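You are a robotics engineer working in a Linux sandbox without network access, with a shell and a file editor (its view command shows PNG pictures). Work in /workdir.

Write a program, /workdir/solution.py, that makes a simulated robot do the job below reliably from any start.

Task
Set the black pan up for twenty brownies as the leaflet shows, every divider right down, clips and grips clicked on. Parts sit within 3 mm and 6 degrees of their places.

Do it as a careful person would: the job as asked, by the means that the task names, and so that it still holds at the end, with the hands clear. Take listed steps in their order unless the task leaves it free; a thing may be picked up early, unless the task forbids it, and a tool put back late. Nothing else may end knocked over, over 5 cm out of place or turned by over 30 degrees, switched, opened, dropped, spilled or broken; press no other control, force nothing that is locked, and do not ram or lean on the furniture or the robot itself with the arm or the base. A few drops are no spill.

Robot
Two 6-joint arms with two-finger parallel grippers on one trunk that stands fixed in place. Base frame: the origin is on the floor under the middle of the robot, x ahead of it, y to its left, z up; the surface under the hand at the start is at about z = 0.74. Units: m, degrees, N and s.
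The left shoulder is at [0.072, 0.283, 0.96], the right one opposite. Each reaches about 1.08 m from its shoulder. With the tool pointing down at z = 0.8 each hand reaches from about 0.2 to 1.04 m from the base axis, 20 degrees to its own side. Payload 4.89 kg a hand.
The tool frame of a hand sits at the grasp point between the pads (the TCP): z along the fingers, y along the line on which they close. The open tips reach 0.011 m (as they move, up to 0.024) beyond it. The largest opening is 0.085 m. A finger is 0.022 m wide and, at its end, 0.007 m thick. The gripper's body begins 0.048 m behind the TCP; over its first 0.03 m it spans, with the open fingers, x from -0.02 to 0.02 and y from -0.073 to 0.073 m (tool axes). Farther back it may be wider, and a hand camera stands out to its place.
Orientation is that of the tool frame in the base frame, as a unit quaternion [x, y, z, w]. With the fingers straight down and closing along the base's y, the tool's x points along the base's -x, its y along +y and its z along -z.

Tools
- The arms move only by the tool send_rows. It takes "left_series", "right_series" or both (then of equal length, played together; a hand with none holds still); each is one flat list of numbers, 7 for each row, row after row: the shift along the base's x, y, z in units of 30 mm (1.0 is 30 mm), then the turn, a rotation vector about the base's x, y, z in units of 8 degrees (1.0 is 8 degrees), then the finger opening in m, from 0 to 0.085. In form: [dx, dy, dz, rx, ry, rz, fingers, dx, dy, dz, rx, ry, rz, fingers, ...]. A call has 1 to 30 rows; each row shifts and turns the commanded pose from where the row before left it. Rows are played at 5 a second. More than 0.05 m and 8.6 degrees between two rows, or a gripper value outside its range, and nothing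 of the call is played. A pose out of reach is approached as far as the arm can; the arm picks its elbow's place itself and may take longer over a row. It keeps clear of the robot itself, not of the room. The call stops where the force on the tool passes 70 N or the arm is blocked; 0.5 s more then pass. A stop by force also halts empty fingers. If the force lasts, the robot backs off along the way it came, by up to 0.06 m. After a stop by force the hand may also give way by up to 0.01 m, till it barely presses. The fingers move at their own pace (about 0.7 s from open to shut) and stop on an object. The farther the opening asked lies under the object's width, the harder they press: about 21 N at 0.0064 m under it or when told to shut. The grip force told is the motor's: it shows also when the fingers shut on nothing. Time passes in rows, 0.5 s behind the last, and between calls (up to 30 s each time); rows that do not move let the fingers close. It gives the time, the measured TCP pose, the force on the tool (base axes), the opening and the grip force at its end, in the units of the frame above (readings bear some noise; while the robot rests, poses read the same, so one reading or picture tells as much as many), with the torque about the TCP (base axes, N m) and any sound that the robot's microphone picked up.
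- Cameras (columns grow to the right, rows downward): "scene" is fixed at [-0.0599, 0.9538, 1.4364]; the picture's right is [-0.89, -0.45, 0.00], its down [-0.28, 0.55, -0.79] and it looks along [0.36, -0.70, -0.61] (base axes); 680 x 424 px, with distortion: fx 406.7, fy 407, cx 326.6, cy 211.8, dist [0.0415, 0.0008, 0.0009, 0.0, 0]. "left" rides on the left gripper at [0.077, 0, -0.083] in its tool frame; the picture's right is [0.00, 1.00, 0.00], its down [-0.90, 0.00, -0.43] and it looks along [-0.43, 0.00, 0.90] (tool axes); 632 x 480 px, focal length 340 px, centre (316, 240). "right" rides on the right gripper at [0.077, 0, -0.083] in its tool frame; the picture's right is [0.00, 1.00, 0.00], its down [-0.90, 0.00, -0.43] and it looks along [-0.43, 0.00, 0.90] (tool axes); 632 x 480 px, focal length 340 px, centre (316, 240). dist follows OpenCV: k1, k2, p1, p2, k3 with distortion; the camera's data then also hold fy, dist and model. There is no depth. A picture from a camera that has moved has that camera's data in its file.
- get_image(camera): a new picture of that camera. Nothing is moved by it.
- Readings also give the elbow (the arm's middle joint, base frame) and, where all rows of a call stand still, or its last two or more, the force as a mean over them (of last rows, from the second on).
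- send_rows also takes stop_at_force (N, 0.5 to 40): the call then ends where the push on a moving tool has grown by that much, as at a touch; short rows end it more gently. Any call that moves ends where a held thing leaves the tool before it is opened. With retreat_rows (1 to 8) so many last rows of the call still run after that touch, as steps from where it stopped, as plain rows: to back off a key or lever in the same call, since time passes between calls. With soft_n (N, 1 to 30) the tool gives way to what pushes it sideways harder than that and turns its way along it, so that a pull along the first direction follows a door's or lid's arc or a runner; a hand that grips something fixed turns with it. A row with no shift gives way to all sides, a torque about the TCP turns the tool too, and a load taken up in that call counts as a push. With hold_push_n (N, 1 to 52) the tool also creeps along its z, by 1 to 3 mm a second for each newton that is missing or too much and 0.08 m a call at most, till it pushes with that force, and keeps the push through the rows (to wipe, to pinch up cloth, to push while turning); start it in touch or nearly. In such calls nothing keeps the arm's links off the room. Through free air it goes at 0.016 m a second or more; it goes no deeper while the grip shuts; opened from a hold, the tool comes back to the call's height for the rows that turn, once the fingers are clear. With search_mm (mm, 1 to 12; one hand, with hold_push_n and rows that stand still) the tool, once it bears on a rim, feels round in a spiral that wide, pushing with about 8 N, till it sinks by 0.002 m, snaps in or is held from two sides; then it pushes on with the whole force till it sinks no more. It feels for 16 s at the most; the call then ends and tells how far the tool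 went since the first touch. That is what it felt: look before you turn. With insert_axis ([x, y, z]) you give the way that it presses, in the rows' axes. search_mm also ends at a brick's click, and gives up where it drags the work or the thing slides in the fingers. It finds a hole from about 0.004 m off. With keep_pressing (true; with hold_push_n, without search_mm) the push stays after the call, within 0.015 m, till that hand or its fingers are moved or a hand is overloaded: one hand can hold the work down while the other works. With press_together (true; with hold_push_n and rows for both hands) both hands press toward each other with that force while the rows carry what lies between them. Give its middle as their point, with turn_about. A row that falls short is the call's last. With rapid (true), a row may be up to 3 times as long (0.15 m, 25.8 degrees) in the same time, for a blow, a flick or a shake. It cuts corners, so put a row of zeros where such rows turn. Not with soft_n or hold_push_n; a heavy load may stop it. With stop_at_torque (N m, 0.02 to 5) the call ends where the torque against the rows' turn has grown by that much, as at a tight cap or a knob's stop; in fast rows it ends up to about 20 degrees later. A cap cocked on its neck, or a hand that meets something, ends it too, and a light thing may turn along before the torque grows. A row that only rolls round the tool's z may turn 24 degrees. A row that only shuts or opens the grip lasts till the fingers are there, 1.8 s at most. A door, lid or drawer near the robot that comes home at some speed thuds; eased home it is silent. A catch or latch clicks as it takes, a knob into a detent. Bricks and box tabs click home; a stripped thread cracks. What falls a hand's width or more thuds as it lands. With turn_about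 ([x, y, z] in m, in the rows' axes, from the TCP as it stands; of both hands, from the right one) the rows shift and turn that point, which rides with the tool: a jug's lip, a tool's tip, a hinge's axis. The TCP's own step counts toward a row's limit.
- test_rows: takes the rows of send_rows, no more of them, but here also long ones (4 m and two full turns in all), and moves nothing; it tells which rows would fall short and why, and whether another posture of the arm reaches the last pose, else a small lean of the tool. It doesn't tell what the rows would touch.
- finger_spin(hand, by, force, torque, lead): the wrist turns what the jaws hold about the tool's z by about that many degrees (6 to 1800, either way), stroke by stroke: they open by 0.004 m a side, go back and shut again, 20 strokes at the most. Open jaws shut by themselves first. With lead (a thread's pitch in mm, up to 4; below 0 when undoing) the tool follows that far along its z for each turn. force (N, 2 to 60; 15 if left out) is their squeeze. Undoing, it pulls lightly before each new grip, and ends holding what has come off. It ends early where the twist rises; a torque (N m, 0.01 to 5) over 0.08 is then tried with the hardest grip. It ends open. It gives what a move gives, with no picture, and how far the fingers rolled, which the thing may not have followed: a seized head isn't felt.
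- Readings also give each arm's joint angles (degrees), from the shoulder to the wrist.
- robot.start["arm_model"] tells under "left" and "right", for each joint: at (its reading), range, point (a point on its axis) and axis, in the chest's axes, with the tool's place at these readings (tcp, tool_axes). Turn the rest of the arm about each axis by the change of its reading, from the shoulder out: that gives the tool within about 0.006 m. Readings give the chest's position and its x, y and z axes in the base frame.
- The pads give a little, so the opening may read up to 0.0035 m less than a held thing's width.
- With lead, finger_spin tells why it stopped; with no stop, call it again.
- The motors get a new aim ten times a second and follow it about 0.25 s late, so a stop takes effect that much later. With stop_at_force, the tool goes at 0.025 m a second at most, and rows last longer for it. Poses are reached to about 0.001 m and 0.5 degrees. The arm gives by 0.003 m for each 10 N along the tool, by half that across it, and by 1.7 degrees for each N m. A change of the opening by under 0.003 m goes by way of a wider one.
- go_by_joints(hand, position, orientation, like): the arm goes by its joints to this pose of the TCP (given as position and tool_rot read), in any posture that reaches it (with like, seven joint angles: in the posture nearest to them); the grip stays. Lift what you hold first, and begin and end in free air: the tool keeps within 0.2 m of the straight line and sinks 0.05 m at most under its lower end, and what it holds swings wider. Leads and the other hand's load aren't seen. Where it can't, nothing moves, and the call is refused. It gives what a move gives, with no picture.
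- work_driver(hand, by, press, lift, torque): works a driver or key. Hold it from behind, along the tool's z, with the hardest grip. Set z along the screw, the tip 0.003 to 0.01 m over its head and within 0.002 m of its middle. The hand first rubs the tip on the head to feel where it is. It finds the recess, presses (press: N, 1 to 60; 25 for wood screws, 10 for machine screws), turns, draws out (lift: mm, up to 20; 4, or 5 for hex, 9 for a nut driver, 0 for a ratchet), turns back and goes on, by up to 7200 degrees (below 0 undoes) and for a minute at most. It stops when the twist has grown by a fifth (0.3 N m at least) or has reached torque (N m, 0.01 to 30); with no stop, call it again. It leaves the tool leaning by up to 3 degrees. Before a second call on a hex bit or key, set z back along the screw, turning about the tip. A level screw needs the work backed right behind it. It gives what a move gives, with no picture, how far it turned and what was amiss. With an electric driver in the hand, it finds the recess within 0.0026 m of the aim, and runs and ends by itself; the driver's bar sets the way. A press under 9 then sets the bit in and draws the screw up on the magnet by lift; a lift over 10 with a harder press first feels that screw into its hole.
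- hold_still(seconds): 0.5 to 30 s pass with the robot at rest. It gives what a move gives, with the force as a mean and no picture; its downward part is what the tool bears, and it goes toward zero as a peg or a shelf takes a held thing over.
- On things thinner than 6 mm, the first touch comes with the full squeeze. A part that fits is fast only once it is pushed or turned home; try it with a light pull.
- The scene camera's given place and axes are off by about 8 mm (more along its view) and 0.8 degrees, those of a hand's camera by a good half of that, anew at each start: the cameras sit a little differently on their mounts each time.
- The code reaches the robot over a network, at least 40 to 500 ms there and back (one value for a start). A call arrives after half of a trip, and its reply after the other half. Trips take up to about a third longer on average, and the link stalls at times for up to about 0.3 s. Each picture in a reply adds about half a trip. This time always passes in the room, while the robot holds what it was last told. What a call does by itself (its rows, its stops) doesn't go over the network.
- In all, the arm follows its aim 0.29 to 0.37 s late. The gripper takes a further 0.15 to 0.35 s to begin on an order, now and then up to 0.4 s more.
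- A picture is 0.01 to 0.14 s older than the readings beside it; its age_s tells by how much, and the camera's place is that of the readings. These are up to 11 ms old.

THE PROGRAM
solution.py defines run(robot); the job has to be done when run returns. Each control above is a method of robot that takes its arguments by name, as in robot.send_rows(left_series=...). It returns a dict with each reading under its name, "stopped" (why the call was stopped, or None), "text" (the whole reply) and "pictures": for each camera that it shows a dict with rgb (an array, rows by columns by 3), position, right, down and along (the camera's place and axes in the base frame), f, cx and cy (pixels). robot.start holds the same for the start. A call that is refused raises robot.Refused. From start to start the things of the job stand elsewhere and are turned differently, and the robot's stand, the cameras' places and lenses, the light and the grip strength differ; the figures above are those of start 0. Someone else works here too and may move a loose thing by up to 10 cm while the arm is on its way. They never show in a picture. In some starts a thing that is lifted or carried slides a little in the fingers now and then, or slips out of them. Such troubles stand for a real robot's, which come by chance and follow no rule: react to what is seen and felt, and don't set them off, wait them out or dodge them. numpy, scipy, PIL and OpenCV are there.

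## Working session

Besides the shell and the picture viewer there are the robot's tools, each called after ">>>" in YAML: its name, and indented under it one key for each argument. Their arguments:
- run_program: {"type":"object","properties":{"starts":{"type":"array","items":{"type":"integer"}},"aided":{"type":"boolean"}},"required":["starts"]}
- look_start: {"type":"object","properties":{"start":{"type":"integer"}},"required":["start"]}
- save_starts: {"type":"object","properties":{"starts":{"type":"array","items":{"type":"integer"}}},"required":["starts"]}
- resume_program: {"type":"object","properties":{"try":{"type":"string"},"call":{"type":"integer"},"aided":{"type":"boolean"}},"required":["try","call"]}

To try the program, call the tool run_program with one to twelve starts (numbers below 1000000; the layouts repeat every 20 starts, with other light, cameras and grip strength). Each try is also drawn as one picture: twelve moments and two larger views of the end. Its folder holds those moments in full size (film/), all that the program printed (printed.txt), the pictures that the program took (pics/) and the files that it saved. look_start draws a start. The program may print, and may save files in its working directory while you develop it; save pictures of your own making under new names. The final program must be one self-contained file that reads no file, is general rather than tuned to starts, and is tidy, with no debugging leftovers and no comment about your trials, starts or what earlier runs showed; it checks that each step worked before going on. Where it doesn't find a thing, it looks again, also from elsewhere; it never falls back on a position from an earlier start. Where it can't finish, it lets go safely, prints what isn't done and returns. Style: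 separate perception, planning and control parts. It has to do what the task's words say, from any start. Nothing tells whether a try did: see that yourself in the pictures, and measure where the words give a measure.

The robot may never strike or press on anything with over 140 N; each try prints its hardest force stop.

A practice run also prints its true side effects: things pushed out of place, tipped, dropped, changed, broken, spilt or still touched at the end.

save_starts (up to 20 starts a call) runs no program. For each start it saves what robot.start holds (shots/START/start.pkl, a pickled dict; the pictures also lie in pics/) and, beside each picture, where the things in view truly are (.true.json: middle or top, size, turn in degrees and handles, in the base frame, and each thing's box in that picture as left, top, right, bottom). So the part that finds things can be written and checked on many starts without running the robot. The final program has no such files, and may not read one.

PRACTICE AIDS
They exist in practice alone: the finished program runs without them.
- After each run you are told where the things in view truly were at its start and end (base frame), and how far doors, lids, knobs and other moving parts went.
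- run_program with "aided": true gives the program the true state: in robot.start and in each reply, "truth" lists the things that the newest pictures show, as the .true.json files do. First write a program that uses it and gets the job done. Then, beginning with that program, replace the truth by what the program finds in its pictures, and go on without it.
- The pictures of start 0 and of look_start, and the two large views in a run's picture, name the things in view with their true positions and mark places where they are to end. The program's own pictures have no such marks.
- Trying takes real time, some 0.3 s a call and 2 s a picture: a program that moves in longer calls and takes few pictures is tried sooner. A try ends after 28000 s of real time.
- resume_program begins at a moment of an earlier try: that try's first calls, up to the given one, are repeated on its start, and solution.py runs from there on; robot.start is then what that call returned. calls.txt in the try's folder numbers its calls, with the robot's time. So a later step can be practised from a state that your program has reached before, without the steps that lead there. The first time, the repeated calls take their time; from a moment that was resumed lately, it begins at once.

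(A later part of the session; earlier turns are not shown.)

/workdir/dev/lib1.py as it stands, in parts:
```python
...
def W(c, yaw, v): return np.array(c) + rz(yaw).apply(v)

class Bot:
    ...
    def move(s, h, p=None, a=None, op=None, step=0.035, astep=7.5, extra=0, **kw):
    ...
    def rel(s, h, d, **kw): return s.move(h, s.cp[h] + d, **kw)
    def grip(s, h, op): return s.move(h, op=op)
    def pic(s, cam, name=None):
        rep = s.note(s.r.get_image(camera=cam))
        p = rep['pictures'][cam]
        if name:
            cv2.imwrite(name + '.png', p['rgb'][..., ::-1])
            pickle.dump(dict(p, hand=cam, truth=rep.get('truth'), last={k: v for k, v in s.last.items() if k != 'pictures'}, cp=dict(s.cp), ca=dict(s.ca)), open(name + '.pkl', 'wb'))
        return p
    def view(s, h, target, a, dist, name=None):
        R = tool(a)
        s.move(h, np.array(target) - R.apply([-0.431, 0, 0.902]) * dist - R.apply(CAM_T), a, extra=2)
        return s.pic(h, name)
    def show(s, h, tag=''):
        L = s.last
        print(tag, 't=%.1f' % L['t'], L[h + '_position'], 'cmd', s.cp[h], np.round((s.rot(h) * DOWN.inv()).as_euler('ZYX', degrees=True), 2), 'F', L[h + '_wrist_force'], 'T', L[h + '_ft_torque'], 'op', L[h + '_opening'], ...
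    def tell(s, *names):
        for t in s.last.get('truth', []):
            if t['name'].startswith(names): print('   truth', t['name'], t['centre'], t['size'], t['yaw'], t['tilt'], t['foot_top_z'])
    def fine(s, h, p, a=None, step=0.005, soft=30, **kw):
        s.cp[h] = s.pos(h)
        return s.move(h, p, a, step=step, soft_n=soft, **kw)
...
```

```bash
cd /workdir; cat dev/geo.py; cat dev/mont.py; cat dev/e7.py; cat runs/009_start0/calls.txt | tail -40; cat runs/008_start0/calls.txt | tail -60
```

```text
"""Offline parametric edge fit used to measure the parts."""
import pickle,glob,numpy as np,cv2
from scipy.spatial.transform import Rotation as Rot
from scipy.optimize import least_squares
from scipy.ndimage import map_coordinates
np.set_printoptions(precision=2,suppress=True,linewidth=200)
FM=None
def load(f,hand=None):
    p=pickle.load(open(f,'rb')); p['name']=f
    p.setdefault('hand',hand)
    p['img']=p['rgb'].astype(np.float32)
    R=np.array([p['right'],p['down'],p['along']]).T
    u,_,vt=np.linalg.svd(R); p['R']=u@vt
    g=p['img'].mean(2)
    if 'last' in p: p['tcp']=np.array(p['last'][p['hand']+'_position'])
    p['position']=np.array(p['tcp'])+p['R']@np.array([0,-0.0338,-0.1077])
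    m=np.zeros(g.shape,np.uint8)
    cv2.fillPoly(m,[np.array([[135,290],[200,290],[200,360],[120,480],[0,480],[0,400]]),np.array([[495,290],[435,290],[435,360],[510,480],[632,480],[632,400]])],1)
    p['mask']=m
    return p
def campose(p,P):
    d=np.array([P[p['hand']+k] for k in ('x','y','z','a','b','c')])
    return p['R']@Rot.from_rotvec(np.radians(d[3:])).as_matrix(), p['position']+p['R']@d[:3]/1000
def proj(p,P,X):
    R,t=campose(p,P); Y=(X-t)@R
    f=p['f']+P.get('df',0)
    return Y[:,:2]/Y[:,2:]*f+[p['cx']+P.get('dcx',-.5),p['cy']+P.get('dcy',-.5)],Y[:,2]
def place(P,o,X):
    return Rot.from_euler('z',P[o+'yaw'],degrees=True).apply(X/1000)+np.array([P[o+'X'],P[o+'Y'],P[o+'Z']])/1000
def hit(o,d,boxes):
    # nearest hit of rays o+t*d with boxes (n,2,3)
    with np.errstate(divide='ignore',invalid='ignore'):
        t=(boxes[None]-o)/d[:,None,None,:]
    t0=t.min(2).max(2); t1=t.max(2).min(2)
    t0=np.where((t0<t1)&(t1>0),t0,np.inf)
    return t0.min(1)
def box_edges(boxes):
    S=[]
    for b in boxes:
        for ax in range(3):
            o=[i for i in range(3) if i!=ax]
            for i in (0,1):
                for j in (0,1):
                    a=np.zeros(3); a[o[0]]=b[i,o[0]]; a[o[1]]=b[j,o[1]]; c=a.copy(); a[ax]=b[0,ax]; c[ax]=b[1,ax]; S.append((a,c))
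    return np.array(S)
def samples(p,P,o,model,sil=True):
    boxes=model(P); S=box_edges(boxes)
    idx=[];fr=[]
    for k,(a,c) in enumerate(S):
        n=int(np.linalg.norm(c-a)/3)
        if n<2: continue
        idx+=[k]*(n-1); fr+=list(np.arange(1,n)/n)
    idx=np.array(idx); fr=np.array(fr)[:,None]
    X=S[idx,0]*(1-fr)+S[idx,1]*fr; T=S[idx,1]-S[idx,0]; T/=np.linalg.norm(T,axis=1)[:,None]
    uv,z=proj(p,P,place(P,o,X)); uv2,_=proj(p,P,place(P,o,X+T))
    t=uv2-uv; L=np.linalg.norm(t,axis=1); t/=L[:,None]+1e-9; n=np.c_[-t[:,1],t[:,0]]
    ok=(z>0.02)&(uv[:,0]>6)&(uv[:,0]<626)&(uv[:,1]>6)&(uv[:,1]<474)&(L*z/0.34>0.3)
    ok[ok]&=p['mask'][uv[ok,1].astype(int),uv[ok,0].astype(int)]==0
    idx,fr,uv,n,z=idx[ok],fr[ok],uv[ok],n[ok],z[ok]
    R,tc=campose(p,P); Ro=Rot.from_euler('z',P[o+'yaw'],degrees=True).as_matrix()
    oc=(tc*1000-[P[o+'X'],P[o+'Y'],P[o+'Z']])@Ro
    def depth(q): return hit(oc,np.c_[(q-[315.5,239.5])/(p['f']+P.get('df',0)),np.ones(len(q))]@R.T@Ro,boxes)/1000
    d1=depth(uv+0.1*n); d2=depth(uv-0.1*n); e1=depth(uv+3*n); e2=depth(uv-3*n)
    near=np.minimum(d1,d2)
    ok=abs(near-z)<0.002
    if sil: ok&=(np.isinf(d1)&np.isinf(e1))|(np.isinf(d2)&np.isinf(e2))
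    else: ok&=(np.maximum(d1,d2)>z+0.01)
    n=np.where((d1>d2)[:,None],n,-n)
    return idx[ok],fr[ok],uv[ok],n[ok]
def measure(p,uv,n,r,pol,lin=False):
    s=np.arange(-r-1.5,r+1.51,0.25); t=np.c_[-n[:,1],n[:,0]]
    prof=0
    for k in (-1.5,0,1.5):
        q=uv[:,None]+s[None,:,None]*n[:,None]+k*t[:,None]
        prof=prof+cv2.remap(p['img'],q[...,0].astype(np.float32),q[...,1].astype(np.float32),cv2.INTER_CUBIC)/3
    g=prof[:,6:]-prof[:,:-6]; s=s[3:-3]
    g=np.maximum(g.mean(2)*pol,0) if pol else np.linalg.norm(g,axis=2)/1.7
    k=np.argmax(g[:,1:-1],1)+1; i=np.arange(len(k)); a,b,c=g[i,k-1],g[i,k],g[i,k+1]
    ok=(b>8)&(b>=a)&(b>=c)
    return uv+(s[k]+0.25*0.5*(a-c)/(a-2*b+c-1e-9))[:,None]*n,ok
def fit(jobs,P,free,radii=(8,5,3,2,2),verbose=True):
    for r in radii:
        M=[]
        for p,o,model,pol,sil in jobs:
            idx,fr,uv,n=samples(p,P,o,model,sil)
            if len(idx)==0: continue
            q,ok=measure(p,uv,n,r,pol); M.append((p,o,model,idx[ok],fr[ok],q[ok],n[ok]))
        def res(x,split=False):
            Q=dict(P); Q.update(zip(free,x)); out=[]; C={}
            for p,o,model,idx,fr,q,n in M:
                if model not in C: C[model]=box_edges(model(Q))
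                S=C[model]; uv,_=proj(p,Q,place(Q,o,S[idx,0]*(1-fr)+S[idx,1]*fr))
                out.append(((q-uv)*n).sum(1)-Q.get(o+'bias',0))
            return out if split else np.concatenate(out+[(x-x0)*0.01])
        x0=np.array([P[k] for k in free],float)
        s=least_squares(res,x0,loss='cauchy',f_scale=max(0.4,r/6),diff_step=None,x_scale=1.0,max_nfev=15)
        P.update(zip(free,s.x))
    if verbose:
        for m,e in zip(M,res(s.x,True)): print(m[0]['name'][-20:],m[1],len(e),'med|e| %.2f mean %.2f'%(np.median(abs(e)),np.median(e)))
    print({k:round(float(P[k]),2) for k in free})
    return M,res(s.x,True)
def draw(p,P,o,model,z=2,sil=False,im=None):
    if im is None: im=cv2.resize((255*(p['rgb'][...,::-1]/255.)**0.7).astype(np.uint8),None,fx=z,fy=z,interpolation=cv2.INTER_CUBIC)
    idx,fr,uv,n=samples(p,P,o,model,sil)
    for q in uv: cv2.circle(im,tuple(((q+0.5)*z*16-8).astype(int)),10,(255,0,0),-1,cv2.LINE_AA,4)
    return im
def B(x0,x1,y0,y1,z0,z1): return np.array([[min(x0,x1),min(y0,y1),z0],[max(x0,x1),max(y0,y1),z1]],float)
def pan(P):
    L,Wd,H,t=P['pL'],P['pW'],P['pH'],P['pt']; b=[B(-L,L,-Wd,Wd,0,3)]
    for s in (1,-1):
        b+=[B(-L,L,s*Wd,s*(Wd-t),0,H),B(s*L,s*(L-t),-Wd,Wd,0,H),B(s*L,s*P['hL'],-P['hW'],P['hW'],P['h0'],P['h1']),B(s*P['r0'],s*P['r1'],-P['rW'],P['rW'],P['h1'],P['rH'])]
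    return np.array(b)
def insert(P):
    L,Wd,t=P['iL'],P['iW'],P['it']; b=[B(-L,L,-Wd,Wd,0,P['if'])]
    for s in (1,-1):
        b+=[B(s*L,s*(L-t),-Wd,Wd,0,P['iH']),B(s*L,s*(L-t),-P['tW'],P['tW'],P['iH'],P['tH'])]
    return np.array(b)
P0=dict(pX=481,pY=126,pZ=740,pyaw=-94,pL=123.5,pW=97.5,pH=50,pt=3,hL=163.5,hW=48,h0=42,h1=45,r0=151,r1=155,rW=42,rH=57,pbias=0,df=0,
        iX=419,iY=584,iZ=740,iyaw=31,iL=119,iW=93,it=2,iH=42,tW=30,tH=80,ibias=0)
P0['if']=2
for h in ('left','right'):
    for k in 'xyzabc': P0[h+k]=0
CAM=lambda h:[h+k for k in 'xyzabc']

def tri(obs,P,o):
    """obs: list of (view, x, y) in turned-picture pixels -> point in the object's frame"""
    def res(X): return np.concatenate([proj(p,P,place(P,o,X[None]))[0][0]-[631-x,479-y] for p,x,y in obs])
    s=least_squares(res,np.array([0,0,40.])); return s.x,np.abs(s.fun).max()
def ortho(p,P,o,origin,U,Vv,w,h,res=0.1,gam=0.7):
    u,v=np.meshgrid(np.arange(0,w,res),np.arange(0,h,res))
    X=np.array(origin)+u.reshape(-1,1)*np.array(U)+v.reshape(-1,1)*np.array(Vv)
    q,_=proj(p,P,place(P,o,X)); q=q.reshape(*u.shape,2).astype(np.float32)
    im=cv2.remap(p['rgb'][...,::-1].copy(),q[...,0],q[...,1],cv2.INTER_CUBIC)
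    im=(255*(im/255.)**gam).astype(np.uint8)
    u0=np.dot(origin,U); v0=np.dot(origin,Vv)
    for k in range(int(np.ceil(u0)),int(u0+w)):
        x=int(round((k-u0)/res)); cv2.line(im,(x,0),(x,12 if k%5==0 else 5),(255,0,0),1)
        if k%5==0:
            im[::12,min(x,im.shape[1]-1)]=(255,0,0)
            if k%10==0 or res<0.1: cv2.putText(im,str(int(k*sum(U))),(x-10,25),0,0.4,(255,0,0),1)
    for k in range(int(np.ceil(v0)),int(v0+h)):
        y=int(round((k-v0)/res)); cv2.line(im,(0,y),(12 if k%5==0 else 5,y),(255,0,0),1)
        if k%5==0: im[min(y,im.shape[0]-1),::12]=(255,0,0); cv2.putText(im,str(int(k*sum(Vv))),(14,y+4),0,0.4,(255,0,0),1)
    return im
def sheet(ims,cols,name='v.png'):
    H=max(i.shape[0] for i in ims); W=max(i.shape[1] for i in ims)
    ims=[cv2.copyMakeBorder(i,0,H-i.shape[0]+2,0,W-i.shape[1]+2,0) for i in ims]
    while len(ims)%cols: ims.append(ims[0]*0)
    cv2.imwrite(name,np.vstack([np.hstack(ims[i:i+cols]) for i in range(0,len(ims),cols)]))
import cv2,numpy as np,sys
# mont.py dir gamma cols names...
d=sys.argv[1]; gam=float(sys.argv[2]); cols=int(sys.argv[3])
ims=[]
for n in sys.argv[4:]:
    im=cv2.imread(f'{d}/{n}.png')
    if im.shape[1]==632: im=im[::-1,::-1]
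    im=cv2.resize((255*(im/255.)**gam).astype(np.uint8),(632,480))
    cv2.putText(im,n,(250,14),0,0.5,(255,0,0),1); ims.append(im)
while len(ims)%cols: ims.append(ims[0]*0)
cv2.imwrite('/workdir/dev/v.png',np.vstack([np.hstack(ims[i:i+cols]) for i in range(0,len(ims),cols)]))
def run(robot):
    b = Bot(robot); b.open['left'] = 0.0
    pan, py = np.array([0.4808, 0.1256, 0.74]), -94.14
    hol, hy = np.array([0.40497, -0.2056, 0.74]), -76.58
    h = 'left'
    t = W(pan, py, [-0.1177, 0, 0.079 + 0.062])
    b.move(h, t, [py + 90, 0, -1.1], step=0.01); b.show(h, 'low')
    b.fine(h, t, [py + 90, 0, -1.1]); b.show(h, 'fine'); b.pic(h, 'a_own'); b.pic('right', 'a_side'); b.tell('lift', 'squ')
    b.push(h, 5, 25); b.show(h, 'pushed'); b.pic(h, 'b_own'); b.pic('right', 'b_side'); b.tell('lift', 'squ')
    b.grip(h, 0.014); b.show(h, 'open')
    b.rel(h, [0, 0, 0.08], step=0.01)
    b.view(h, W(pan, py, [0, 0, 0.03]), [py + 90, 25, 0], 0.27, 'c_top'); b.tell('lift', 'squ')
    b.view(h, W(pan, py, [0.0, 0, 0.06]), [py + 90, -20, 0], 0.33, 'c_obl')
    b.move(h, [0.4, 0.45, 1.0], [0, 0, 0])
    h = 'right'
    g = W(hol, hy, [0, 0.099, 0.048 - 0.020 + 0.024])
    b.move(h, g + [0, 0, 0.08], [hy + 180, 0, 0], op=0.02); b.pic(h, 'd_hover')
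    b.move(h, g + [0, 0, 0.03], step=0.01); b.fine(h, g); b.show(h, 'at div'); b.pic(h, 'd_at')
    b.grip(h, 0); b.show(h, 'shut'); b.pic(h, 'd_shut')
    b.fine(h, g + [0, 0, 0.03]); b.show(h, 'up')
    b.rel(h, [0, 0, 0.08], step=0.02); b.note(robot.hold_still(seconds=2)); b.show(h, 'held'); b.pic(h, 'd_held'); b.tell('long')
    t = W(pan, py, [0, 0.046, 0.046 + 0.02 + 0.024 + 0.04])
    b.move(h, t + [0, 0, 0.03], [py + 180, 0, 0], step=0.03); b.move(h, t, step=0.01); b.pic(h, 'e_own'); b.tell('long', 'lift')
    b.view('left', W(pan, py, [0.0, 0, 0.07]), [py + 90 - 45, -15, 0], 0.3, 'e_side')
77 115.6 s send_rows
78 117.0 s send_rows
79 121.1 s send_rows
80 122.1 s send_rows
81 122.2 s get_image
82 122.3 s get_image
83 123.5 s send_rows
84 125.1 s send_rows
85 126.1 s send_rows
86 126.1 s get_image
87 129.2 s send_rows
88 129.2 s get_image
89 132.4 s send_rows
90 133.7 s send_rows
91 135.7 s send_rows
92 137.1 s send_rows
93 138.6 s send_rows
94 140.0 s send_rows
95 145.1 s send_rows
96 146.1 s send_rows
97 146.2 s get_image
98 146.3 s get_image
99 147.3 s send_rows
100 148.7 s send_rows
101 149.7 s send_rows
102 149.7 s get_image
103 153.6 s send_rows
104 154.9 s send_rows
105 157.1 s send_rows
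106 158.6 s send_rows
107 160.2 s send_rows
108 161.6 s send_rows
109 166.3 s send_rows
110 167.7 s send_rows
111 167.8 s get_image
112 167.9 s get_image
113 169.7 s send_rows
114 171.2 s send_rows
115 172.8 s send_rows
116 172.8 s get_image
1 3.4 s send_rows
2 6.1 s send_rows
3 7.8 s send_rows
4 7.9 s get_image
5 10.3 s send_rows
6 11.9 s hold_still
7 13.2 s send_rows
8 13.3 s get_image
9 15.6 s send_rows
10 15.7 s get_image
11 17.5 s send_rows
12 19.0 s hold_still
13 19.1 s get_image
14 23.8 s send_rows
15 25.3 s hold_still
16 25.4 s get_image
17 28.0 s send_rows
18 28.1 s get_image
19 29.7 s send_rows
20 30.7 s send_rows
21 30.7 s get_image
22 30.9 s get_image
23 36.7 s send_rows
24 36.8 s get_image
25 36.9 s get_image
26 38.4 s send_rows
27 40.7 s send_rows
28 42.7 s send_rows
29 42.8 s get_image
30 45.2 s send_rows
31 45.3 s get_image
32 48.1 s send_rows
33 50.1 s send_rows
34 50.1 s get_image
35 52.0 s send_rows
36 54.1 s send_rows
37 54.2 s get_image
38 55.7 s send_rows
39 55.7 s get_image
40 58.0 s send_rows
41 59.5 s send_rows
42 62.1 s hold_still
43 62.2 s get_image
44 65.2 s send_rows
45 66.8 s send_rows
46 66.8 s get_image
47 69.7 s send_rows
48 69.7 s get_image
```

View /workdir/start0/pics/000_scene.png

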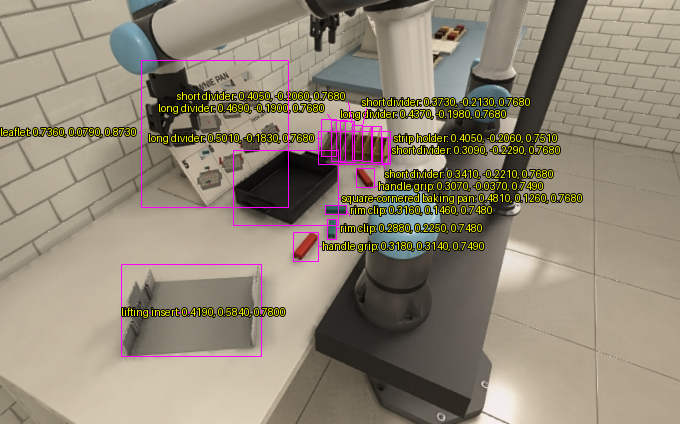

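```bash
cd /workdir; cat runs/009_start0/printed.txt | cut -c1-260; ls runs/009_start0 runs/009_start0/pics | head -80; cat shots/0/pics/000_scene.true.json | head -c 5000
```

```text
long2 above t=74.0 [0.5262, 0.1228, 0.8376] cmd [0.5267 0.1223 0.838 ] [85.87  0.24 -0.09] F [-0.1, -0.2, 0.1] T [0.05, -0.01, -0.01] op 0.002 15.4 None []
STOPPED stopped in row 12 (right hand): the force on the tool changed by as much as was asked; the
long2 down t=77.4 [0.527, 0.1225, 0.794] cmd [0.527  0.1225 0.794 ] [85.87  0.24 -0.09] F [0.4, -0.6, 1.4] T [0.03, 0.0, -0.06] op 0.002 14.6 stopped in row 12 (right hand): the force on the tool changed by as much as was asked; the commanded pose now lies on 
   truth square-cornered baking pan [0.481, 0.126, 0.768] [0.327, 0.195, 0.057] -94.0 0 [0.74, 0.797]
   truth lifting insert [0.481, 0.125, 0.787] [0.238, 0.186, 0.08] 86.0 0 [0.747, 0.827]
   truth long divider [0.437, -0.198, 0.768] [0.23, 0.002, 0.04] -77.0 0 [0.748, 0.788]
   truth long divider [0.469, -0.19, 0.768] [0.23, 0.002, 0.04] -77.0 0 [0.748, 0.788]
   truth long divider [0.527, 0.122, 0.77] [0.23, 0.002, 0.04] -94.0 0 [0.75, 0.79]
held t=91.9 [0.4686, -0.1889, 0.9021] cmd [ 0.4692 -0.1903  0.902 ] [103.65   0.32   0.04] F [-0.2, -0.3, -0.8] T [0.02, 0.01, 0.02] op 0.002 14.8 None []
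long1 above t=97.0 [0.4812, 0.1258, 0.8779] cmd [0.4808 0.1256 0.878 ] [86.03  0.4  -0.1 ] F [0.4, -0.4, -1.2] T [0.03, -0.02, 0.02] op 0.002 14.5 None []
STOPPED stopped in row 22 (right hand): the force on the tool changed by as much as was asked; the
long1 down t=102.5 [0.4814, 0.1257, 0.7938] cmd [0.4814 0.1257 0.7938] [85.87  0.4  -0.1 ] F [-0.5, 0.2, 0.1] T [0.07, -0.03, 0.0] op 0.002 15.1 stopped in row 22 (right hand): the force on the tool changed by as much as was asked; the commanded pose now lies 
   truth square-cornered baking pan [0.481, 0.126, 0.768] [0.327, 0.195, 0.057] -94.0 0 [0.74, 0.797]
   truth lifting insert [0.481, 0.125, 0.787] [0.238, 0.186, 0.08] 86.0 0 [0.747, 0.827]
   truth long divider [0.437, -0.198, 0.768] [0.23, 0.002, 0.04] -77.0 0 [0.748, 0.788]
   truth long divider [0.481, 0.126, 0.77] [0.23, 0.002, 0.04] -94.0 0 [0.75, 0.79]
   truth long divider [0.527, 0.122, 0.77] [0.23, 0.002, 0.04] -94.0 0 [0.75, 0.79]
held t=117.0 [0.4359, -0.1985, 0.9028] cmd [ 0.4371 -0.1979  0.902 ] [103.49   0.34  -0.12] F [0.9, 0.7, -0.3] T [0.01, -0.03, 0.0] op 0.002 14.9 None []
long0 above t=122.1 [0.4372, 0.1262, 0.8556] cmd [0.4349 0.1289 0.848 ] [86.35  0.41  0.07] F [0.0, -0.4, -0.4] T [-0.04, 0.04, 0.01] op 0.002 15.0 None []
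long0 down t=123.5 [0.4373, 0.126, 0.8491] cmd [0.4349 0.1289 0.79  ] [86.35  0.41  0.07] F [0.4, -0.1, -0.6] T [-0.03, 0.01, 0.0] op 0.002 15.1 None []
   truth square-cornered baking pan [0.481, 0.126, 0.768] [0.327, 0.195, 0.057] -94.0 0 [0.74, 0.797]
   truth lifting insert [0.481, 0.125, 0.787] [0.238, 0.186, 0.08] 86.0 0 [0.747, 0.827]
   truth long divider [0.436, 0.129, 0.792] [0.23, 0.002, 0.04] -94.0 7 [0.759, 0.825]
   truth long divider [0.481, 0.126, 0.77] [0.23, 0.002, 0.04] -94.0 0 [0.75, 0.79]
   truth long divider [0.527, 0.122, 0.77] [0.23, 0.002, 0.04] -94.0 0 [0.75, 0.79]
held t=140.0 [0.4083, -0.2287, 0.9006] cmd [ 0.4103 -0.228   0.902 ] [103.81   0.23   0.11] F [-0.1, 0.6, 0.1] T [0.01, 0.0, 0.02] op 0.0021 15.3 None []
short0 above t=146.1 [0.4588, 0.1734, 0.8612] cmd [0.4628 0.1961 0.848 ] [ 1.83  0.35 -0.22] F [-0.3, 0.6, 0.6] T [-0.02, 0.02, -0.01] op 0.0021 14.8 None []
short0 down t=147.3 [0.4583, 0.1743, 0.8591] cmd [0.4628 0.1961 0.79  ] [ 1.83  0.35 -0.22] F [0.2, -0.1, 0.6] T [0.0, 0.03, 0.0] op 0.0021 14.2 None []
   truth square-cornered baking pan [0.481, 0.126, 0.768] [0.327, 0.195, 0.057] -94.0 0 [0.74, 0.797]
   truth lifting insert [0.481, 0.125, 0.787] [0.238, 0.186, 0.08] 86.0 0 [0.747, 0.827]
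   truth short divider [0.309, -0.229, 0.768] [0.184, 0.002, 0.04] -77.0 0 [0.748, 0.788]
   truth short divider [0.341, -0.221, 0.768] [0.184, 0.002, 0.04] -77.0 0 [0.748, 0.788]
   truth short divider [0.373, -0.213, 0.768] [0.184, 0.002, 0.04] -77.0 0 [0.748, 0.788]
   truth short divider [0.486, 0.177, 0.801] [0.184, 0.002, 0.04] 179.0 8 [0.77, 0.831]
held t=161.6 [0.3787, -0.2342, 0.9028] cmd [ 0.3782 -0.2356  0.902 ] [109.12   0.32   0.05] F [-0.4, 0.1, -1.2] T [-0.03, -0.03, -0.02] op 0.0022 14.7 None []
short1 above t=167.7 [0.4603, 0.1497, 0.8486] cmd [0.4595 0.1502 0.848 ] [ 1.95  0.35 -0.22] F [0.1, -1.1, -0.4] T [-0.02, -0.03, 0.0] op 0.0022 15.2 None []
STOPPED stopped in row 6 (right hand): the force on the tool changed by as much as was asked; the 
short1 down t=169.7 [0.4594, 0.1502, 0.8337] cmd [0.4594 0.1502 0.8337] [ 1.37  0.35 -0.11] F [0.1, 0.0, -0.5] T [0.01, 0.01, -0.01] op 0.0022 15.4 stopped in row 6 (right hand): the force on the tool changed by as much as was asked; the commanded pose now lie
   truth square-cornered baking pan [0.481, 0.126, 0.768] [0.327, 0.195, 0.057] -94.0 0 [0.74, 0.797]
   truth lifting insert [0.48, 0.125, 0.787] [0.238, 0.186, 0.08] 86.0 0 [0.747, 0.827]
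   truth short divider [0.307, -0.233, 0.768] [0.184, 0.002, 0.04] -73.0 0 [0.748, 0.788]
   truth short divider [0.339, -0.224, 0.768] [0.184, 0.002, 0.04] -72.0 0 [0.748, 0.788]
   truth short divider [0.482, 0.149, 0.77] [0.184, 0.002, 0.04] 176.0 2 [0.75, 0.79]
   truth short divider [0.484, 0.175, 0.789] [0.184, 0.002, 0.04] -179.0 0 [0.769, 0.809]
runs/009_start0:
calls.txt
film
film.png
long0_after.pkl
long0_after.png
long0_own.pkl
long0_own.png
long0_side.pkl
long0_side.png
long1_after.pkl
long1_after.png
long1_own.pkl
long1_own.png
long1_side.pkl
long1_side.png
long2_after.pkl
long2_after.png
long2_own.pkl
long2_own.png
long2_side.pkl
long2_side.png
pics
printed.txt
short0_after.pkl
short0_after.png
short0_own.pkl
short0_own.png
short0_side.pkl
short0_side.png
short1_after.pkl
short1_after.png
short1_own.pkl
short1_own.png
short1_side.pkl
short1_side.png
side0.pkl
side0.png
side1.pkl
side1.png
solution.py

runs/009_start0/pics:
061_left.json
061_left.png
064_left.json
064_left.png
067_left.json
067_left.png
068_right.json
068_right.png
073_left.json
073_left.png
085_left.json
085_left.png
086_right.json
086_right.png
091_left.json
091_left.png
103_left.json
103_left.png
104_right.json
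104_right.png
108_left.json
108_left.png
111_left.json
111_left.png
122_left.json
122_left.png
123_right.json
123_right.png
127_left.json
127_left.png
138_left.json
138_left.png
139_right.json
139_right.png
143_left.json
143_left.png
{"time_s": 0.0, "things": [{"name": "square-cornered baking pan", "centre": [0.481, 0.126, 0.768], "size": [0.327, 0.195, 0.057], "yaw": -94.0, "tilt": 0, "foot_top_z": [0.74, 0.797], "box": [233, 150, 338, 225]}, {"name": "lifting insert", "centre": [0.419, 0.584, 0.78], "size": [0.238, 0.186, 0.08], "yaw": 31.0, "tilt": 0, "foot_top_z": [0.74, 0.82], "box": [121, 264, 261, 356]}, {"name": "long divider", "centre": [0.437, -0.198, 0.768], "size": [0.23, 0.002, 0.04], "yaw": -77.0, "tilt": 0, "foot_top_z": [0.748, 0.788], "box": [340, 121, 354, 162]}, {"name": "long divider", "centre": [0.469, -0.19, 0.768], "size": [0.23, 0.002, 0.04], "yaw": -77.0, "tilt": 0, "foot_top_z": [0.748, 0.788], "box": [331, 120, 345, 161]}, {"name": "long divider", "centre": [0.501, -0.183, 0.768], "size": [0.23, 0.002, 0.04], "yaw": -77.0, "tilt": 0, "foot_top_z": [0.748, 0.788], "box": [321, 119, 336, 156]}, {"name": "short divider", "centre": [0.309, -0.229, 0.768], "size": [0.184, 0.002, 0.04], "yaw": -77.0, "tilt": 0, "foot_top_z": [0.748, 0.788], "box": [382, 137, 388, 163]}, {"name": "short divider", "centre": [0.341, -0.221, 0.768], "size": [0.184, 0.002, 0.04], "yaw": -77.0, "tilt": 0, "foot_top_z": [0.748, 0.788], "box": [372, 126, 381, 162]}, {"name": "short divider", "centre": [0.373, -0.213, 0.768], "size": [0.184, 0.002, 0.04], "yaw": -77.0, "tilt": 0, "foot_top_z": [0.748, 0.788], "box": [362, 126, 371, 161]}, {"name": "short divider", "centre": [0.405, -0.206, 0.768], "size": [0.184, 0.002, 0.04], "yaw": -77.0, "tilt": 0, "foot_top_z": [0.748, 0.788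], "box": [352, 125, 362, 160]}, {"name": "rim clip", "centre": [0.288, 0.225, 0.748], "size": [0.058, 0.02, 0.016], "yaw": -68.0, "tilt": 0, "foot_top_z": [0.74, 0.756], "box": [327, 219, 336, 239]}, {"name": "handle grip", "centre": [0.318, 0.314, 0.749], "size": [0.022, 0.084, 0.018], "yaw": 180.0, "tilt": 0, "foot_top_z": [0.74, 0.758], "box": [293, 232, 318, 261]}, {"name": "rim clip", "centre": [0.316, 0.146, 0.748], "size": [0.058, 0.02, 0.016], "yaw": -156.0, "tilt": 0, "foot_top_z": [0.74, 0.756], "box": [325, 205, 346, 214]}, {"name": "handle grip", "centre": [0.307, -0.037, 0.749], "size": [0.022, 0.084, 0.018], "yaw": -134.0, "tilt": 0, "foot_top_z": [0.74, 0.758], "box": [356, 168, 374, 187]}, {"name": "leaflet", "centre": [0.736, 0.079, 0.873], "size": [0.42, 0.193, 0.265], "yaw": -92.0, "tilt": 0, "foot_top_z": [0.74, 1.005], "box": [141, 60, 288, 207]}, {"name": "strip holder", "centre": [0.405, -0.206, 0.751], "size": [0.16, 0.236, 0.022], "yaw": -77.0, "tilt": 0, "foot_top_z": [0.74, 0.762], "box": [318, 131, 390, 164]}]}
```

```bash
cd /workdir; cat > dev/e9.py <<'EOF'
def run(robot):
    b = Bot(robot)
    pan, py = np.array([0.4808, 0.1256, 0.74]), -94.14
    def txt(rep): print('   TEXT', [l for l in rep['text'].split('\n') if not l.startswith(('left', 'right', 'chest', 't:'))], [k for k in rep if not k.startswith(('left','right'))])
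    def job(h, name, c, yaw, t, tyaw, top):
        c = np.array(c)
        b.view(h, c, [yaw, 10, 0], 0.2, name + '_look')
        g = c + [0, 0, 0.004 + 0.023]
        b.move(h, g + [0, 0, 0.04], [yaw, 0, 0], op=0.04); b.fine(h, g); b.show(h, 'at'); b.pic(h, name + '_at')
        b.grip(h, 0); b.show(h, 'shut'); b.pic(h, name + '_shut')
        b.rel(h, [0, 0, 0.1], step=0.02); b.pic(h, name + '_held'); b.tell('rim', 'handle')
        t = t + [0, 0, top + 0.027]
        b.move(h, t + [0, 0, 0.05], [tyaw, 0, 0]); b.move(h, t + [0, 0, 0.015], step=0.01); b.fine(h, t + [0, 0, 0.004]); b.show(h, 'above'); b.pic(h, name + '_above')
        rep = b.fine(h, t - [0, 0, 0.015], step=0.002, soft=2, stop_at_force=3); b.show(h, 'touch'); txt(rep); b.pic(h, name + '_touch'); b.tell('rim', 'handle', 'squ')
        for i in range(9):
            rep = b.rel(h, [0, 0, -0.0015], extra=2); b.show(h, 'press%d' % i)
            if abs(b.last[h + '_wrist_force'][2]) > 30: break
        txt(rep)
        b.pic(h, name + '_pressed'); b.tell('rim', 'handle', 'squ')
        b.grip(h, 0.032); b.rel(h, [0, 0, 0.08], step=0.02); b.pic(h, name + '_after'); b.tell('rim', 'handle', 'squ')
    b.move('right', [0.45, -0.35, 1.05])
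    job('left', 'clip0', [0.288, 0.225, 0.74], -68, W(pan, py, [0, -0.0962, 0]), py, 0.0565)
    job('left', 'grip0', [0.318, 0.314, 0.74], -90, W(pan, py, [-0.1524, 0, 0]), py + 90, 0.056)
    job('left', 'clip1', [0.316, 0.146, 0.74], 24, W(pan, py, [0, 0.0962, 0]), py + 180, 0.0565)
    b.view('left', W(pan, py, [0, 0, 0.04]), [0, 25, 0], 0.3, 'top')
    b.view('left', W(pan, py, [0, 0, 0.04]), [-30, -15, 0], 0.3, 'obl')
EOF
cat dev/lib1.py dev/e9.py > solution.py
```

```text
(no output)
```

>>> run_program:
  starts: [0]
  aided: true

```text
start 0: the program ran to its end; ended at 111 s after 89 calls; force stops 0; side effects: none; picture: runs/010_start0/film.png
truly, at the start (base frame, m): square-cornered baking pan middle [0.481, 0.126, 0.768], turned -94.0 degrees; lifting insert middle [0.419, 0.584, 0.78], turned 31.0 degrees; long divider middle [0.437, -0.198, 0.768], turned -77.0 degrees; long divider middle [0.469, -0.19, 0.768], turned -77.0 degrees; long divider middle [0.501, -0.183, 0.768], turned -77.0 degrees; short divider middle [0.309, -0.229, 0.768], turned -77.0 degrees; short divider middle [0.341, -0.221, 0.768], turned -77.0 degrees; short divider middle [0.373, -0.213, 0.768], turned -77.0 degrees; short divider middle [0.405, -0.206, 0.768], turned -77.0 degrees; rim clip middle [0.288, 0.225, 0.748], turned -68.0 degrees; handle grip middle [0.318, 0.314, 0.749], turned 180.0 degrees; rim clip middle [0.316, 0.146, 0.748], turned -156.0 degrees; handle grip middle [0.307, -0.037, 0.749], turned -134.0 degrees; leaflet middle [0.736, 0.079, 0.873], turned -92.0 degrees; strip holder middle [0.405, -0.206, 0.751], turned -77.0 degrees
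truly, at the end (base frame, m): square-cornered baking pan middle [0.48, 0.126, 0.768], turned -94.0 degrees; lifting insert middle [0.419, 0.584, 0.78], turned 31.0 degrees; long divider middle [0.437, -0.198, 0.768], turned -77.0 degrees; long divider middle [0.469, -0.19, 0.768], turned -77.0 degrees; long divider middle [0.501, -0.183, 0.768], turned -77.0 degrees; short divider middle [0.309, -0.229, 0.768], turned -77.0 degrees; short divider middle [0.341, -0.221, 0.768], turned -77.0 degrees; short divider middle [0.373, -0.213, 0.768], turned -77.0 degrees; short divider middle [0.405, -0.206, 0.768], turned -77.0 degrees; rim clip middle [0.385, 0.133, 0.799], turned -94.0 degrees; handle grip middle [0.492, 0.278, 0.797], turned -94.0 degrees; rim clip middle [0.576, 0.119, 0.799], turned -94.0 degrees; handle grip middle [0.307, -0.037, 0.749], turned -134.0 degrees; strip holder middle [0.405, -0.206, 0.751], turned -77.0 degrees; leaflet middle [0.736, 0.079, 0.873], turned -92.0 degrees
788, 0.806]
   truth rim clip [0.576, 0.119, 0.799] [0.058, 0.02, 0.016] -94.0 0 [0.791, 0.807]
   truth handle grip [0.307, -0.037, 0.749] [0.022, 0.084, 0.018] -134.0 0 [0.74, 0.758]
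press0 t=90.0 [0.5761, 0.1187, 0.8175] cmd [0.5761 0.1187 0.816 ] [85.79 -0.01 -0.16] F [-0.7, -0.3, 1.5] T [-0.01, 0.03, 0.02] op 0.02 20.4 None []
press1 t=91.3 [0.5761, 0.1187, 0.8175] cmd [0.5761 0.1187 0.8145] [85.79 -0.01 -0.16] F [-0.6, 0.1, 4.5] T [0.02, 0.01, 0.01] op 0.02 20.5 None []
press2 t=92.7 [0.5761, 0.1187, 0.8175] cmd [0.5761 0.1187 0.813 ] [85.79 -0.01 -0.16] F [-2.8, 0.4, 11.0] T [0.02, 0.07, 0.06] op 0.02 21.1 None []
press3 t=94.0 [0.5761, 0.1187, 0.8175] cmd [0.5761 0.1187 0.8115] [85.79 -0.01 -0.16] F [-2.6, 0.4, 12.5] T [0.02, 0.08, 0.03] op 0.02 20.7 None []
press4 t=95.4 [0.5761, 0.1187, 0.8175] cmd [0.5761 0.1187 0.81  ] [85.79 -0.01 -0.16] F [-4.5, 1.3, 16.0] T [0.08, 0.11, 0.0] op 0.02 20.7 None []
press5 t=96.7 [0.5762, 0.1186, 0.8175] cmd [0.5761 0.1187 0.8085] [85.79 -0.01 -0.16] F [-3.9, 2.2, 18.9] T [0.02, 0.19, 0.05] op 0.02 20.6 None []
press6 t=98.1 [0.5762, 0.1187, 0.8174] cmd [0.5761 0.1187 0.807 ] [85.87  0.16 -0.17] F [-7.1, -2.2, 22.5] T [0.02, 0.17, 0.03] op 0.02 21.1 None []
press7 t=99.5 [0.5762, 0.1187, 0.8174] cmd [0.5761 0.1187 0.8055] [85.87  0.24 -0.09] F [-6.3, -1.3, 22.7] T [0.03, 0.14, 0.07] op 0.02 20.5 None []
press8 t=100.8 [0.5763, 0.1191, 0.8144] cmd [0.5761 0.1187 0.804 ] [85.87  0.24 -0.09] F [-5.1, -1.2, 20.6] T [0.0, 0.16, 0.04] op 0.02 20.9 None []
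   TEXT [] ['stopped', 'text', 't', 'chest position', 'chest axes', 'truth', 'pictures']
   truth square-cornered baking pan [0.48, 0.126, 0.768] [0.327, 0.195, 0.057] -94.0 0 [0.74, 0.797]
   truth rim clip [0.385, 0.133, 0.799] [0.058, 0.02, 0.016] -94.0 0 [0.791, 0.807]
   truth handle grip [0.492, 0.278, 0.797] [0.022, 0.084, 0.018] -94.0 0 [0.788, 0.806]
   truth rim clip [0.576, 0.119, 0.799] [0.058, 0.02, 0.016] -94.0 0 [0.791, 0.807]
   truth handle grip [0.307, -0.037, 0.749] [0.022, 0.084, 0.018] -134.0 0 [0.74, 0.758]
   truth square-cornered baking pan [0.48, 0.126, 0.768] [0.327, 0.195, 0.057] -94.0 0 [0.74, 0.797]
   truth rim clip [0.385, 0.133, 0.799] [0.058, 0.02, 0.016] -94.0 0 [0.791, 0.807]
   truth handle grip [0.492, 0.278, 0.797] [0.022, 0.084, 0.018] -94.0 0 [0.788, 0.806]
   truth rim clip [0.576, 0.119, 0.799] [0.058, 0.02, 0.016] -94.0 0 [0.791, 0.807]
   truth handle grip [0.307, -0.037, 0.749] [0.022, 0.084, 0.018] -134.0 0 [0.74, 0.758]
```

```bash
cd /workdir; cat runs/010_start0/printed.txt | cut -c1-420 | head -75; python3 dev/mont.py runs/010_start0 0.8 3 clip0_look clip0_shut clip0_above clip0_pressed grip0_shut grip0_pressed clip1_after top obl
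```

```text
at t=9.9 [0.2883, 0.2251, 0.7664] cmd [0.288 0.225 0.767] [-68.08   0.     0.  ] F [0.3, -1.0, -0.8] T [0.02, -0.01, -0.02] op 0.0401 0.1 None []
shut t=11.4 [0.2883, 0.2251, 0.7664] cmd [0.288 0.225 0.767] [-68.08   0.     0.  ] F [-0.4, -0.1, -0.2] T [-0.01, 0.03, -0.02] op 0.0201 20.3 None []
   truth rim clip [0.286, 0.226, 0.849] [0.058, 0.02, 0.016] -68.0 0 [0.841, 0.857]
   truth handle grip [0.318, 0.314, 0.749] [0.022, 0.084, 0.018] 180.0 0 [0.74, 0.758]
   truth rim clip [0.316, 0.146, 0.748] [0.058, 0.02, 0.016] -156.0 0 [0.74, 0.756]
   truth handle grip [0.307, -0.037, 0.749] [0.022, 0.084, 0.018] -134.0 0 [0.74, 0.758]
above t=17.9 [0.3843, 0.1325, 0.8281] cmd [0.3849 0.1325 0.8275] [-94.13   0.16  -0.01] F [0.8, 0.8, 0.0] T [0.0, 0.06, -0.02] op 0.0201 20.3 None []
STOPPED stopped in row 7 (left hand): the force on the tool changed by as much as was asked; the c
touch t=20.1 [0.3846, 0.1325, 0.8174] cmd [0.3846 0.1325 0.8174] [-94.13   0.16  -0.01] F [1.0, 0.3, -2.2] T [-0.05, -0.03, -0.01] op 0.0201 20.8 stopped in row 7 (left hand): the force on the tool changed by as much as was asked; the commanded pose now lies on the row's line, as far along as the tool got ['heard: snap', "stopped in row 7 (left hand): the force on the tool changed by as much as was asked; the command
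   TEXT ['heard: snap', "stopped in row 7 (left hand): the force on the tool changed by as much as was asked; the commanded pose now lies on the row's line, as far along as the tool got"] ['stopped', 'text', 't', 'chest position', 'chest axes', 'heard', 'stopped in row 7 (left hand)', 'truth', 'pictures']
   truth square-cornered baking pan [0.48, 0.126, 0.768] [0.327, 0.195, 0.057] -94.0 0 [0.74, 0.797]
   truth rim clip [0.385, 0.133, 0.799] [0.058, 0.02, 0.016] -94.0 0 [0.791, 0.807]
   truth handle grip [0.318, 0.314, 0.749] [0.022, 0.084, 0.018] 180.0 0 [0.74, 0.758]
   truth rim clip [0.316, 0.146, 0.748] [0.058, 0.02, 0.016] -156.0 0 [0.74, 0.756]
   truth handle grip [0.307, -0.037, 0.749] [0.022, 0.084, 0.018] -134.0 0 [0.74, 0.758]
press0 t=21.6 [0.3846, 0.1325, 0.8174] cmd [0.3846 0.1325 0.8159] [-94.13   0.16  -0.01] F [-1.1, 0.6, 2.3] T [0.01, 0.01, -0.02] op 0.0201 21.0 None []
press1 t=22.9 [0.3846, 0.1325, 0.8174] cmd [0.3846 0.1325 0.8144] [-94.13   0.08   0.08] F [-0.7, 0.6, 4.8] T [0.0, 0.02, -0.01] op 0.0201 20.2 None []
press2 t=24.3 [0.3846, 0.1325, 0.8174] cmd [0.3846 0.1325 0.8129] [-94.13   0.08   0.08] F [-1.4, 2.5, 11.7] T [0.03, 0.06, -0.05] op 0.0201 20.3 None []
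press3 t=25.6 [0.3846, 0.1325, 0.8174] cmd [0.3846 0.1325 0.8114] [-94.13   0.08   0.08] F [0.0, 4.1, 13.4] T [0.05, 0.1, 0.0] op 0.0201 20.7 None []
press4 t=27.0 [0.3846, 0.1325, 0.8174] cmd [0.3846 0.1325 0.8099] [-94.13   0.25   0.23] F [-1.7, 4.7, 19.1] T [0.03, 0.06, -0.04] op 0.0201 20.7 None []
press5 t=28.3 [0.3846, 0.1325, 0.8174] cmd [0.3846 0.1325 0.8084] [-94.13   0.17   0.16] F [-4.3, 2.6, 21.4] T [0.04, 0.11, -0.03] op 0.0201 20.8 None []
press6 t=29.7 [0.3847, 0.132, 0.8154] cmd [0.3846 0.1325 0.8069] [-94.13   0.32  -0.01] F [-6.6, 5.0, 20.9] T [0.11, 0.11, -0.04] op 0.0201 20.8 None []
press7 t=31.1 [0.3846, 0.1321, 0.8152] cmd [0.3846 0.1325 0.8054] [-94.13   0.17   0.16] F [-4.7, 4.2, 23.9] T [0.07, 0.12, -0.03] op 0.0201 20.9 None []
press8 t=32.4 [0.3845, 0.1319, 0.8123] cmd [0.3846 0.1325 0.8039] [-94.13   0.08   0.08] F [-5.4, 2.5, 20.0] T [0.08, 0.21, -0.06] op 0.0201 21.3 None []
   TEXT [] ['stopped', 'text', 't', 'chest position', 'chest axes', 'truth', 'pictures']
   truth square-cornered baking pan [0.48, 0.126, 0.768] [0.327, 0.195, 0.057] -94.0 0 [0.74, 0.797]
   truth rim clip [0.385, 0.133, 0.799] [0.058, 0.02, 0.016] -94.0 0 [0.791, 0.807]
   truth handle grip [0.318, 0.314, 0.749] [0.022, 0.084, 0.018] 180.0 0 [0.74, 0.758]
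   truth rim clip [0.316, 0.146, 0.748] [0.058, 0.02, 0.016] -156.0 0 [0.74, 0.756]
   truth handle grip [0.307, -0.037, 0.749] [0.022, 0.084, 0.018] -134.0 0 [0.74, 0.758]
   truth square-cornered baking pan [0.48, 0.126, 0.768] [0.327, 0.195, 0.057] -94.0 0 [0.74, 0.797]
   truth rim clip [0.385, 0.133, 0.799] [0.058, 0.02, 0.016] -94.0 0 [0.791, 0.807]
   truth handle grip [0.318, 0.314, 0.749] [0.022, 0.084, 0.018] 180.0 0 [0.74, 0.758]
   truth rim clip [0.316, 0.146, 0.748] [0.058, 0.02, 0.016] -156.0 0 [0.74, 0.756]
   truth handle grip [0.307, -0.037, 0.749] [0.022, 0.084, 0.018] -134.0 0 [0.74, 0.758]
at t=42.3 [0.3174, 0.3137, 0.7673] cmd [0.318 0.314 0.767] [-90.08   0.32  -0.16] F [1.1, -0.3, 0.3] T [-0.02, -0.01, -0.03] op 0.04 0.1 None []
shut t=44.0 [0.3173, 0.314, 0.7673] cmd [0.318 0.314 0.767] [-90.    -0.16   0.  ] F [0.9, 0.1, 0.3] T [-0.02, -0.01, 0.02] op 0.0221 21.2 None []
   truth rim clip [0.385, 0.133, 0.799] [0.058, 0.02, 0.016] -94.0 0 [0.791, 0.807]
   truth handle grip [0.318, 0.313, 0.848] [0.022, 0.084, 0.018] 180.0 0 [0.839, 0.857]
   truth rim clip [0.316, 0.146, 0.748] [0.058, 0.02, 0.016] -156.0 0 [0.74, 0.756]
   truth handle grip [0.307, -0.037, 0.749] [0.022, 0.084, 0.018] -134.0 0 [0.74, 0.758]
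above t=52.1 [0.4922, 0.2774, 0.8272] cmd [0.4918 0.2776 0.827 ] [-4.24  0.23  0.11] F [0.9, 0.0, -0.1] T [0.01, -0.04, 0.0] op 0.0221 21.2 None []
STOPPED stopped in row 8 (left hand): the force on the tool changed by as much as was asked; the c
touch t=54.4 [0.492, 0.2777, 0.8157] cmd [0.492  0.2777 0.8157] [-4.24  0.    0.  ] F [-1.3, 1.3, -1.9] T [-0.06, -0.11, -0.01] op 0.0221 21.0 stopped in row 8 (left hand): the force on the tool changed by as much as was asked; the commanded pose now lies on the row's line, as far along as the tool got ['heard: snap', "stopped in row 8 (left hand): the force on the tool changed by as much as was asked; the commanded 
   TEXT ['heard: snap', "stopped in row 8 (left hand): the force on the tool changed by as much as was asked; the commanded pose now lies on the row's line, as far along as the tool got"] ['stopped', 'text', 't', 'chest position', 'chest axes', 'heard', 'stopped in row 8 (left hand)', 'truth', 'pictures']
   truth square-cornered baking pan [0.48, 0.126, 0.768] [0.327, 0.195, 0.057] -94.0 0 [0.74, 0.797]
   truth rim clip [0.385, 0.133, 0.799] [0.058, 0.02, 0.016] -94.0 0 [0.791, 0.807]
   truth handle grip [0.492, 0.278, 0.797] [0.022, 0.084, 0.018] -94.0 0 [0.788, 0.806]
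   truth rim clip [0.316, 0.146, 0.748] [0.058, 0.02, 0.016] -156.0 0 [0.74, 0.756]
   truth handle grip [0.307, -0.037, 0.749] [0.022, 0.084, 0.018] -134.0 0 [0.74, 0.758]
press0 t=55.9 [0.4921, 0.2778, 0.8157] cmd [0.492  0.2777 0.8142] [-4.24  0.    0.  ] F [0.4, 0.6, -0.2] T [-0.05, -0.07, -0.04] op 0.0221 21.1 None []
press1 t=57.3 [0.4921, 0.2778, 0.8157] cmd [0.492  0.2777 0.8127] [-4.24  0.    0.  ] F [-2.2, -0.6, 5.4] T [-0.03, -0.02, 0.02] op 0.0221 21.0 None []
press2 t=58.6 [0.4921, 0.2777, 0.8157] cmd [0.492  0.2777 0.8112] [-4.24  0.    0.11] F [-3.7, 2.9, 7.9] T [-0.02, -0.05, -0.01] op 0.0221 20.9 None []
press3 t=60.0 [0.4921, 0.2777, 0.8157] cmd [0.492  0.2777 0.8097] [-4.24  0.    0.11] F [-4.9, 3.6, 10.8] T [0.0, -0.01, -0.02] op 0.0221 20.8 None []
press4 t=61.4 [0.4921, 0.2777, 0.8157] cmd [0.492  0.2777 0.8082] [-4.24  0.    0.11] F [-4.6, 1.2, 16.2] T [0.0, 0.05, -0.01] op 0.0221 20.5 None []
press5 t=62.7 [0.4922, 0.278, 0.8156] cmd [0.492  0.2777 0.8067] [-4.24 -0.   -0.11] F [-5.7, -2.4, 21.4] T [-0.16, 0.07, -0.03] op 0.0221 20.8 None []
press6 t=64.1 [0.4922, 0.2779, 0.8155] cmd [0.492  0.2777 0.8052] [-4.24  0.    0.11] F [-5.3, 0.9, 24.3] T [0.0, 0.1, 0.01] op 0.0221 20.3 None []
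press7 t=65.4 [0.4928, 0.2778, 0.8134] cmd [0.492  0.2777 0.8037] [-4.24  0.    0.11] F [-3.5, -0.9, 20.2] T [0.0, 0.1, 0.0] op 0.0221 20.7 None []
press8 t=66.8 [0.4929, 0.2784, 0.8126] cmd [0.492  0.2777 0.8022] [-4.24  0.    0.  ] F [-4.4, 0.9, 25.7] T [-0.07, 0.08, 0.0] op 0.0221 20.6 None []
   TEXT [] ['stopped', 'text', 't', 'chest position', 'chest axes', 'truth', 'pictures']
   truth square-cornered baking pan [0.48, 0.126, 0.77] [0.327, 0.195, 0.057] -94.0 1 [0.739, 0.8]
   truth rim clip [0.385, 0.134, 0.8] [0.058, 0.02, 0.016] -94.0 1 [0.792, 0.809]
   truth handle grip [0.492, 0.279, 0.797] [0.022, 0.084, 0.018] -94.0 1 [0.788, 0.806]
   truth rim clip [0.316, 0.146, 0.748] [0.058, 0.02, 0.016] -156.0 0 [0.74, 0.756]
   truth handle grip [0.307, -0.037, 0.749] [0.022, 0.084, 0.018] -134.0 0 [0.74, 0.758]
   truth square-cornered baking pan [0.48, 0.126, 0.768] [0.327, 0.195, 0.057] -94.0 0 [0.74, 0.797]
   truth rim clip [0.385, 0.133, 0.799] [0.058, 0.02, 0.016] -94.0 0 [0.791, 0.807]
   truth handle grip [0.492, 0.278, 0.797] [0.022, 0.084, 0.018] -94.0 0 [0.788, 0.806]
   truth rim clip [0.316, 0.146, 0.748] [0.058, 0.02, 0.016] -156.0 0 [0.74, 0.756]
   truth handle grip [0.307, -0.037, 0.749] [0.022, 0.084, 0.018] -134.0 0 [0.74, 0.758]
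at t=77.3 [0.3162, 0.1459, 0.7666] cmd [0.316 0.146 0.767] [24.01  0.14 -0.09] F [-1.1, -0.3, 0.1] T [-0.04, -0.02, -0.02] op 0.0405 0.1 None []
shut t=78.8 [0.3161, 0.1459, 0.7666] cmd [0.316 0.146 0.767] [24.01  0.14 -0.09] F [0.3, -0.8, 0.0] T [-0.02, -0.01, 0.02] op 0.02 20.6 None []
   truth rim clip [0.385, 0.133, 0.799] [0.058, 0.02, 0.016] -94.0 0 [0.791, 0.807]
   truth handle grip [0.492, 0.278, 0.797] [0.022, 0.084, 0.018] -94.0 0 [0.788, 0.806]
   truth rim clip [0.318, 0.145, 0.848] [0.058, 0.02, 0.016] -156.0 0 [0.84, 0.856]
```

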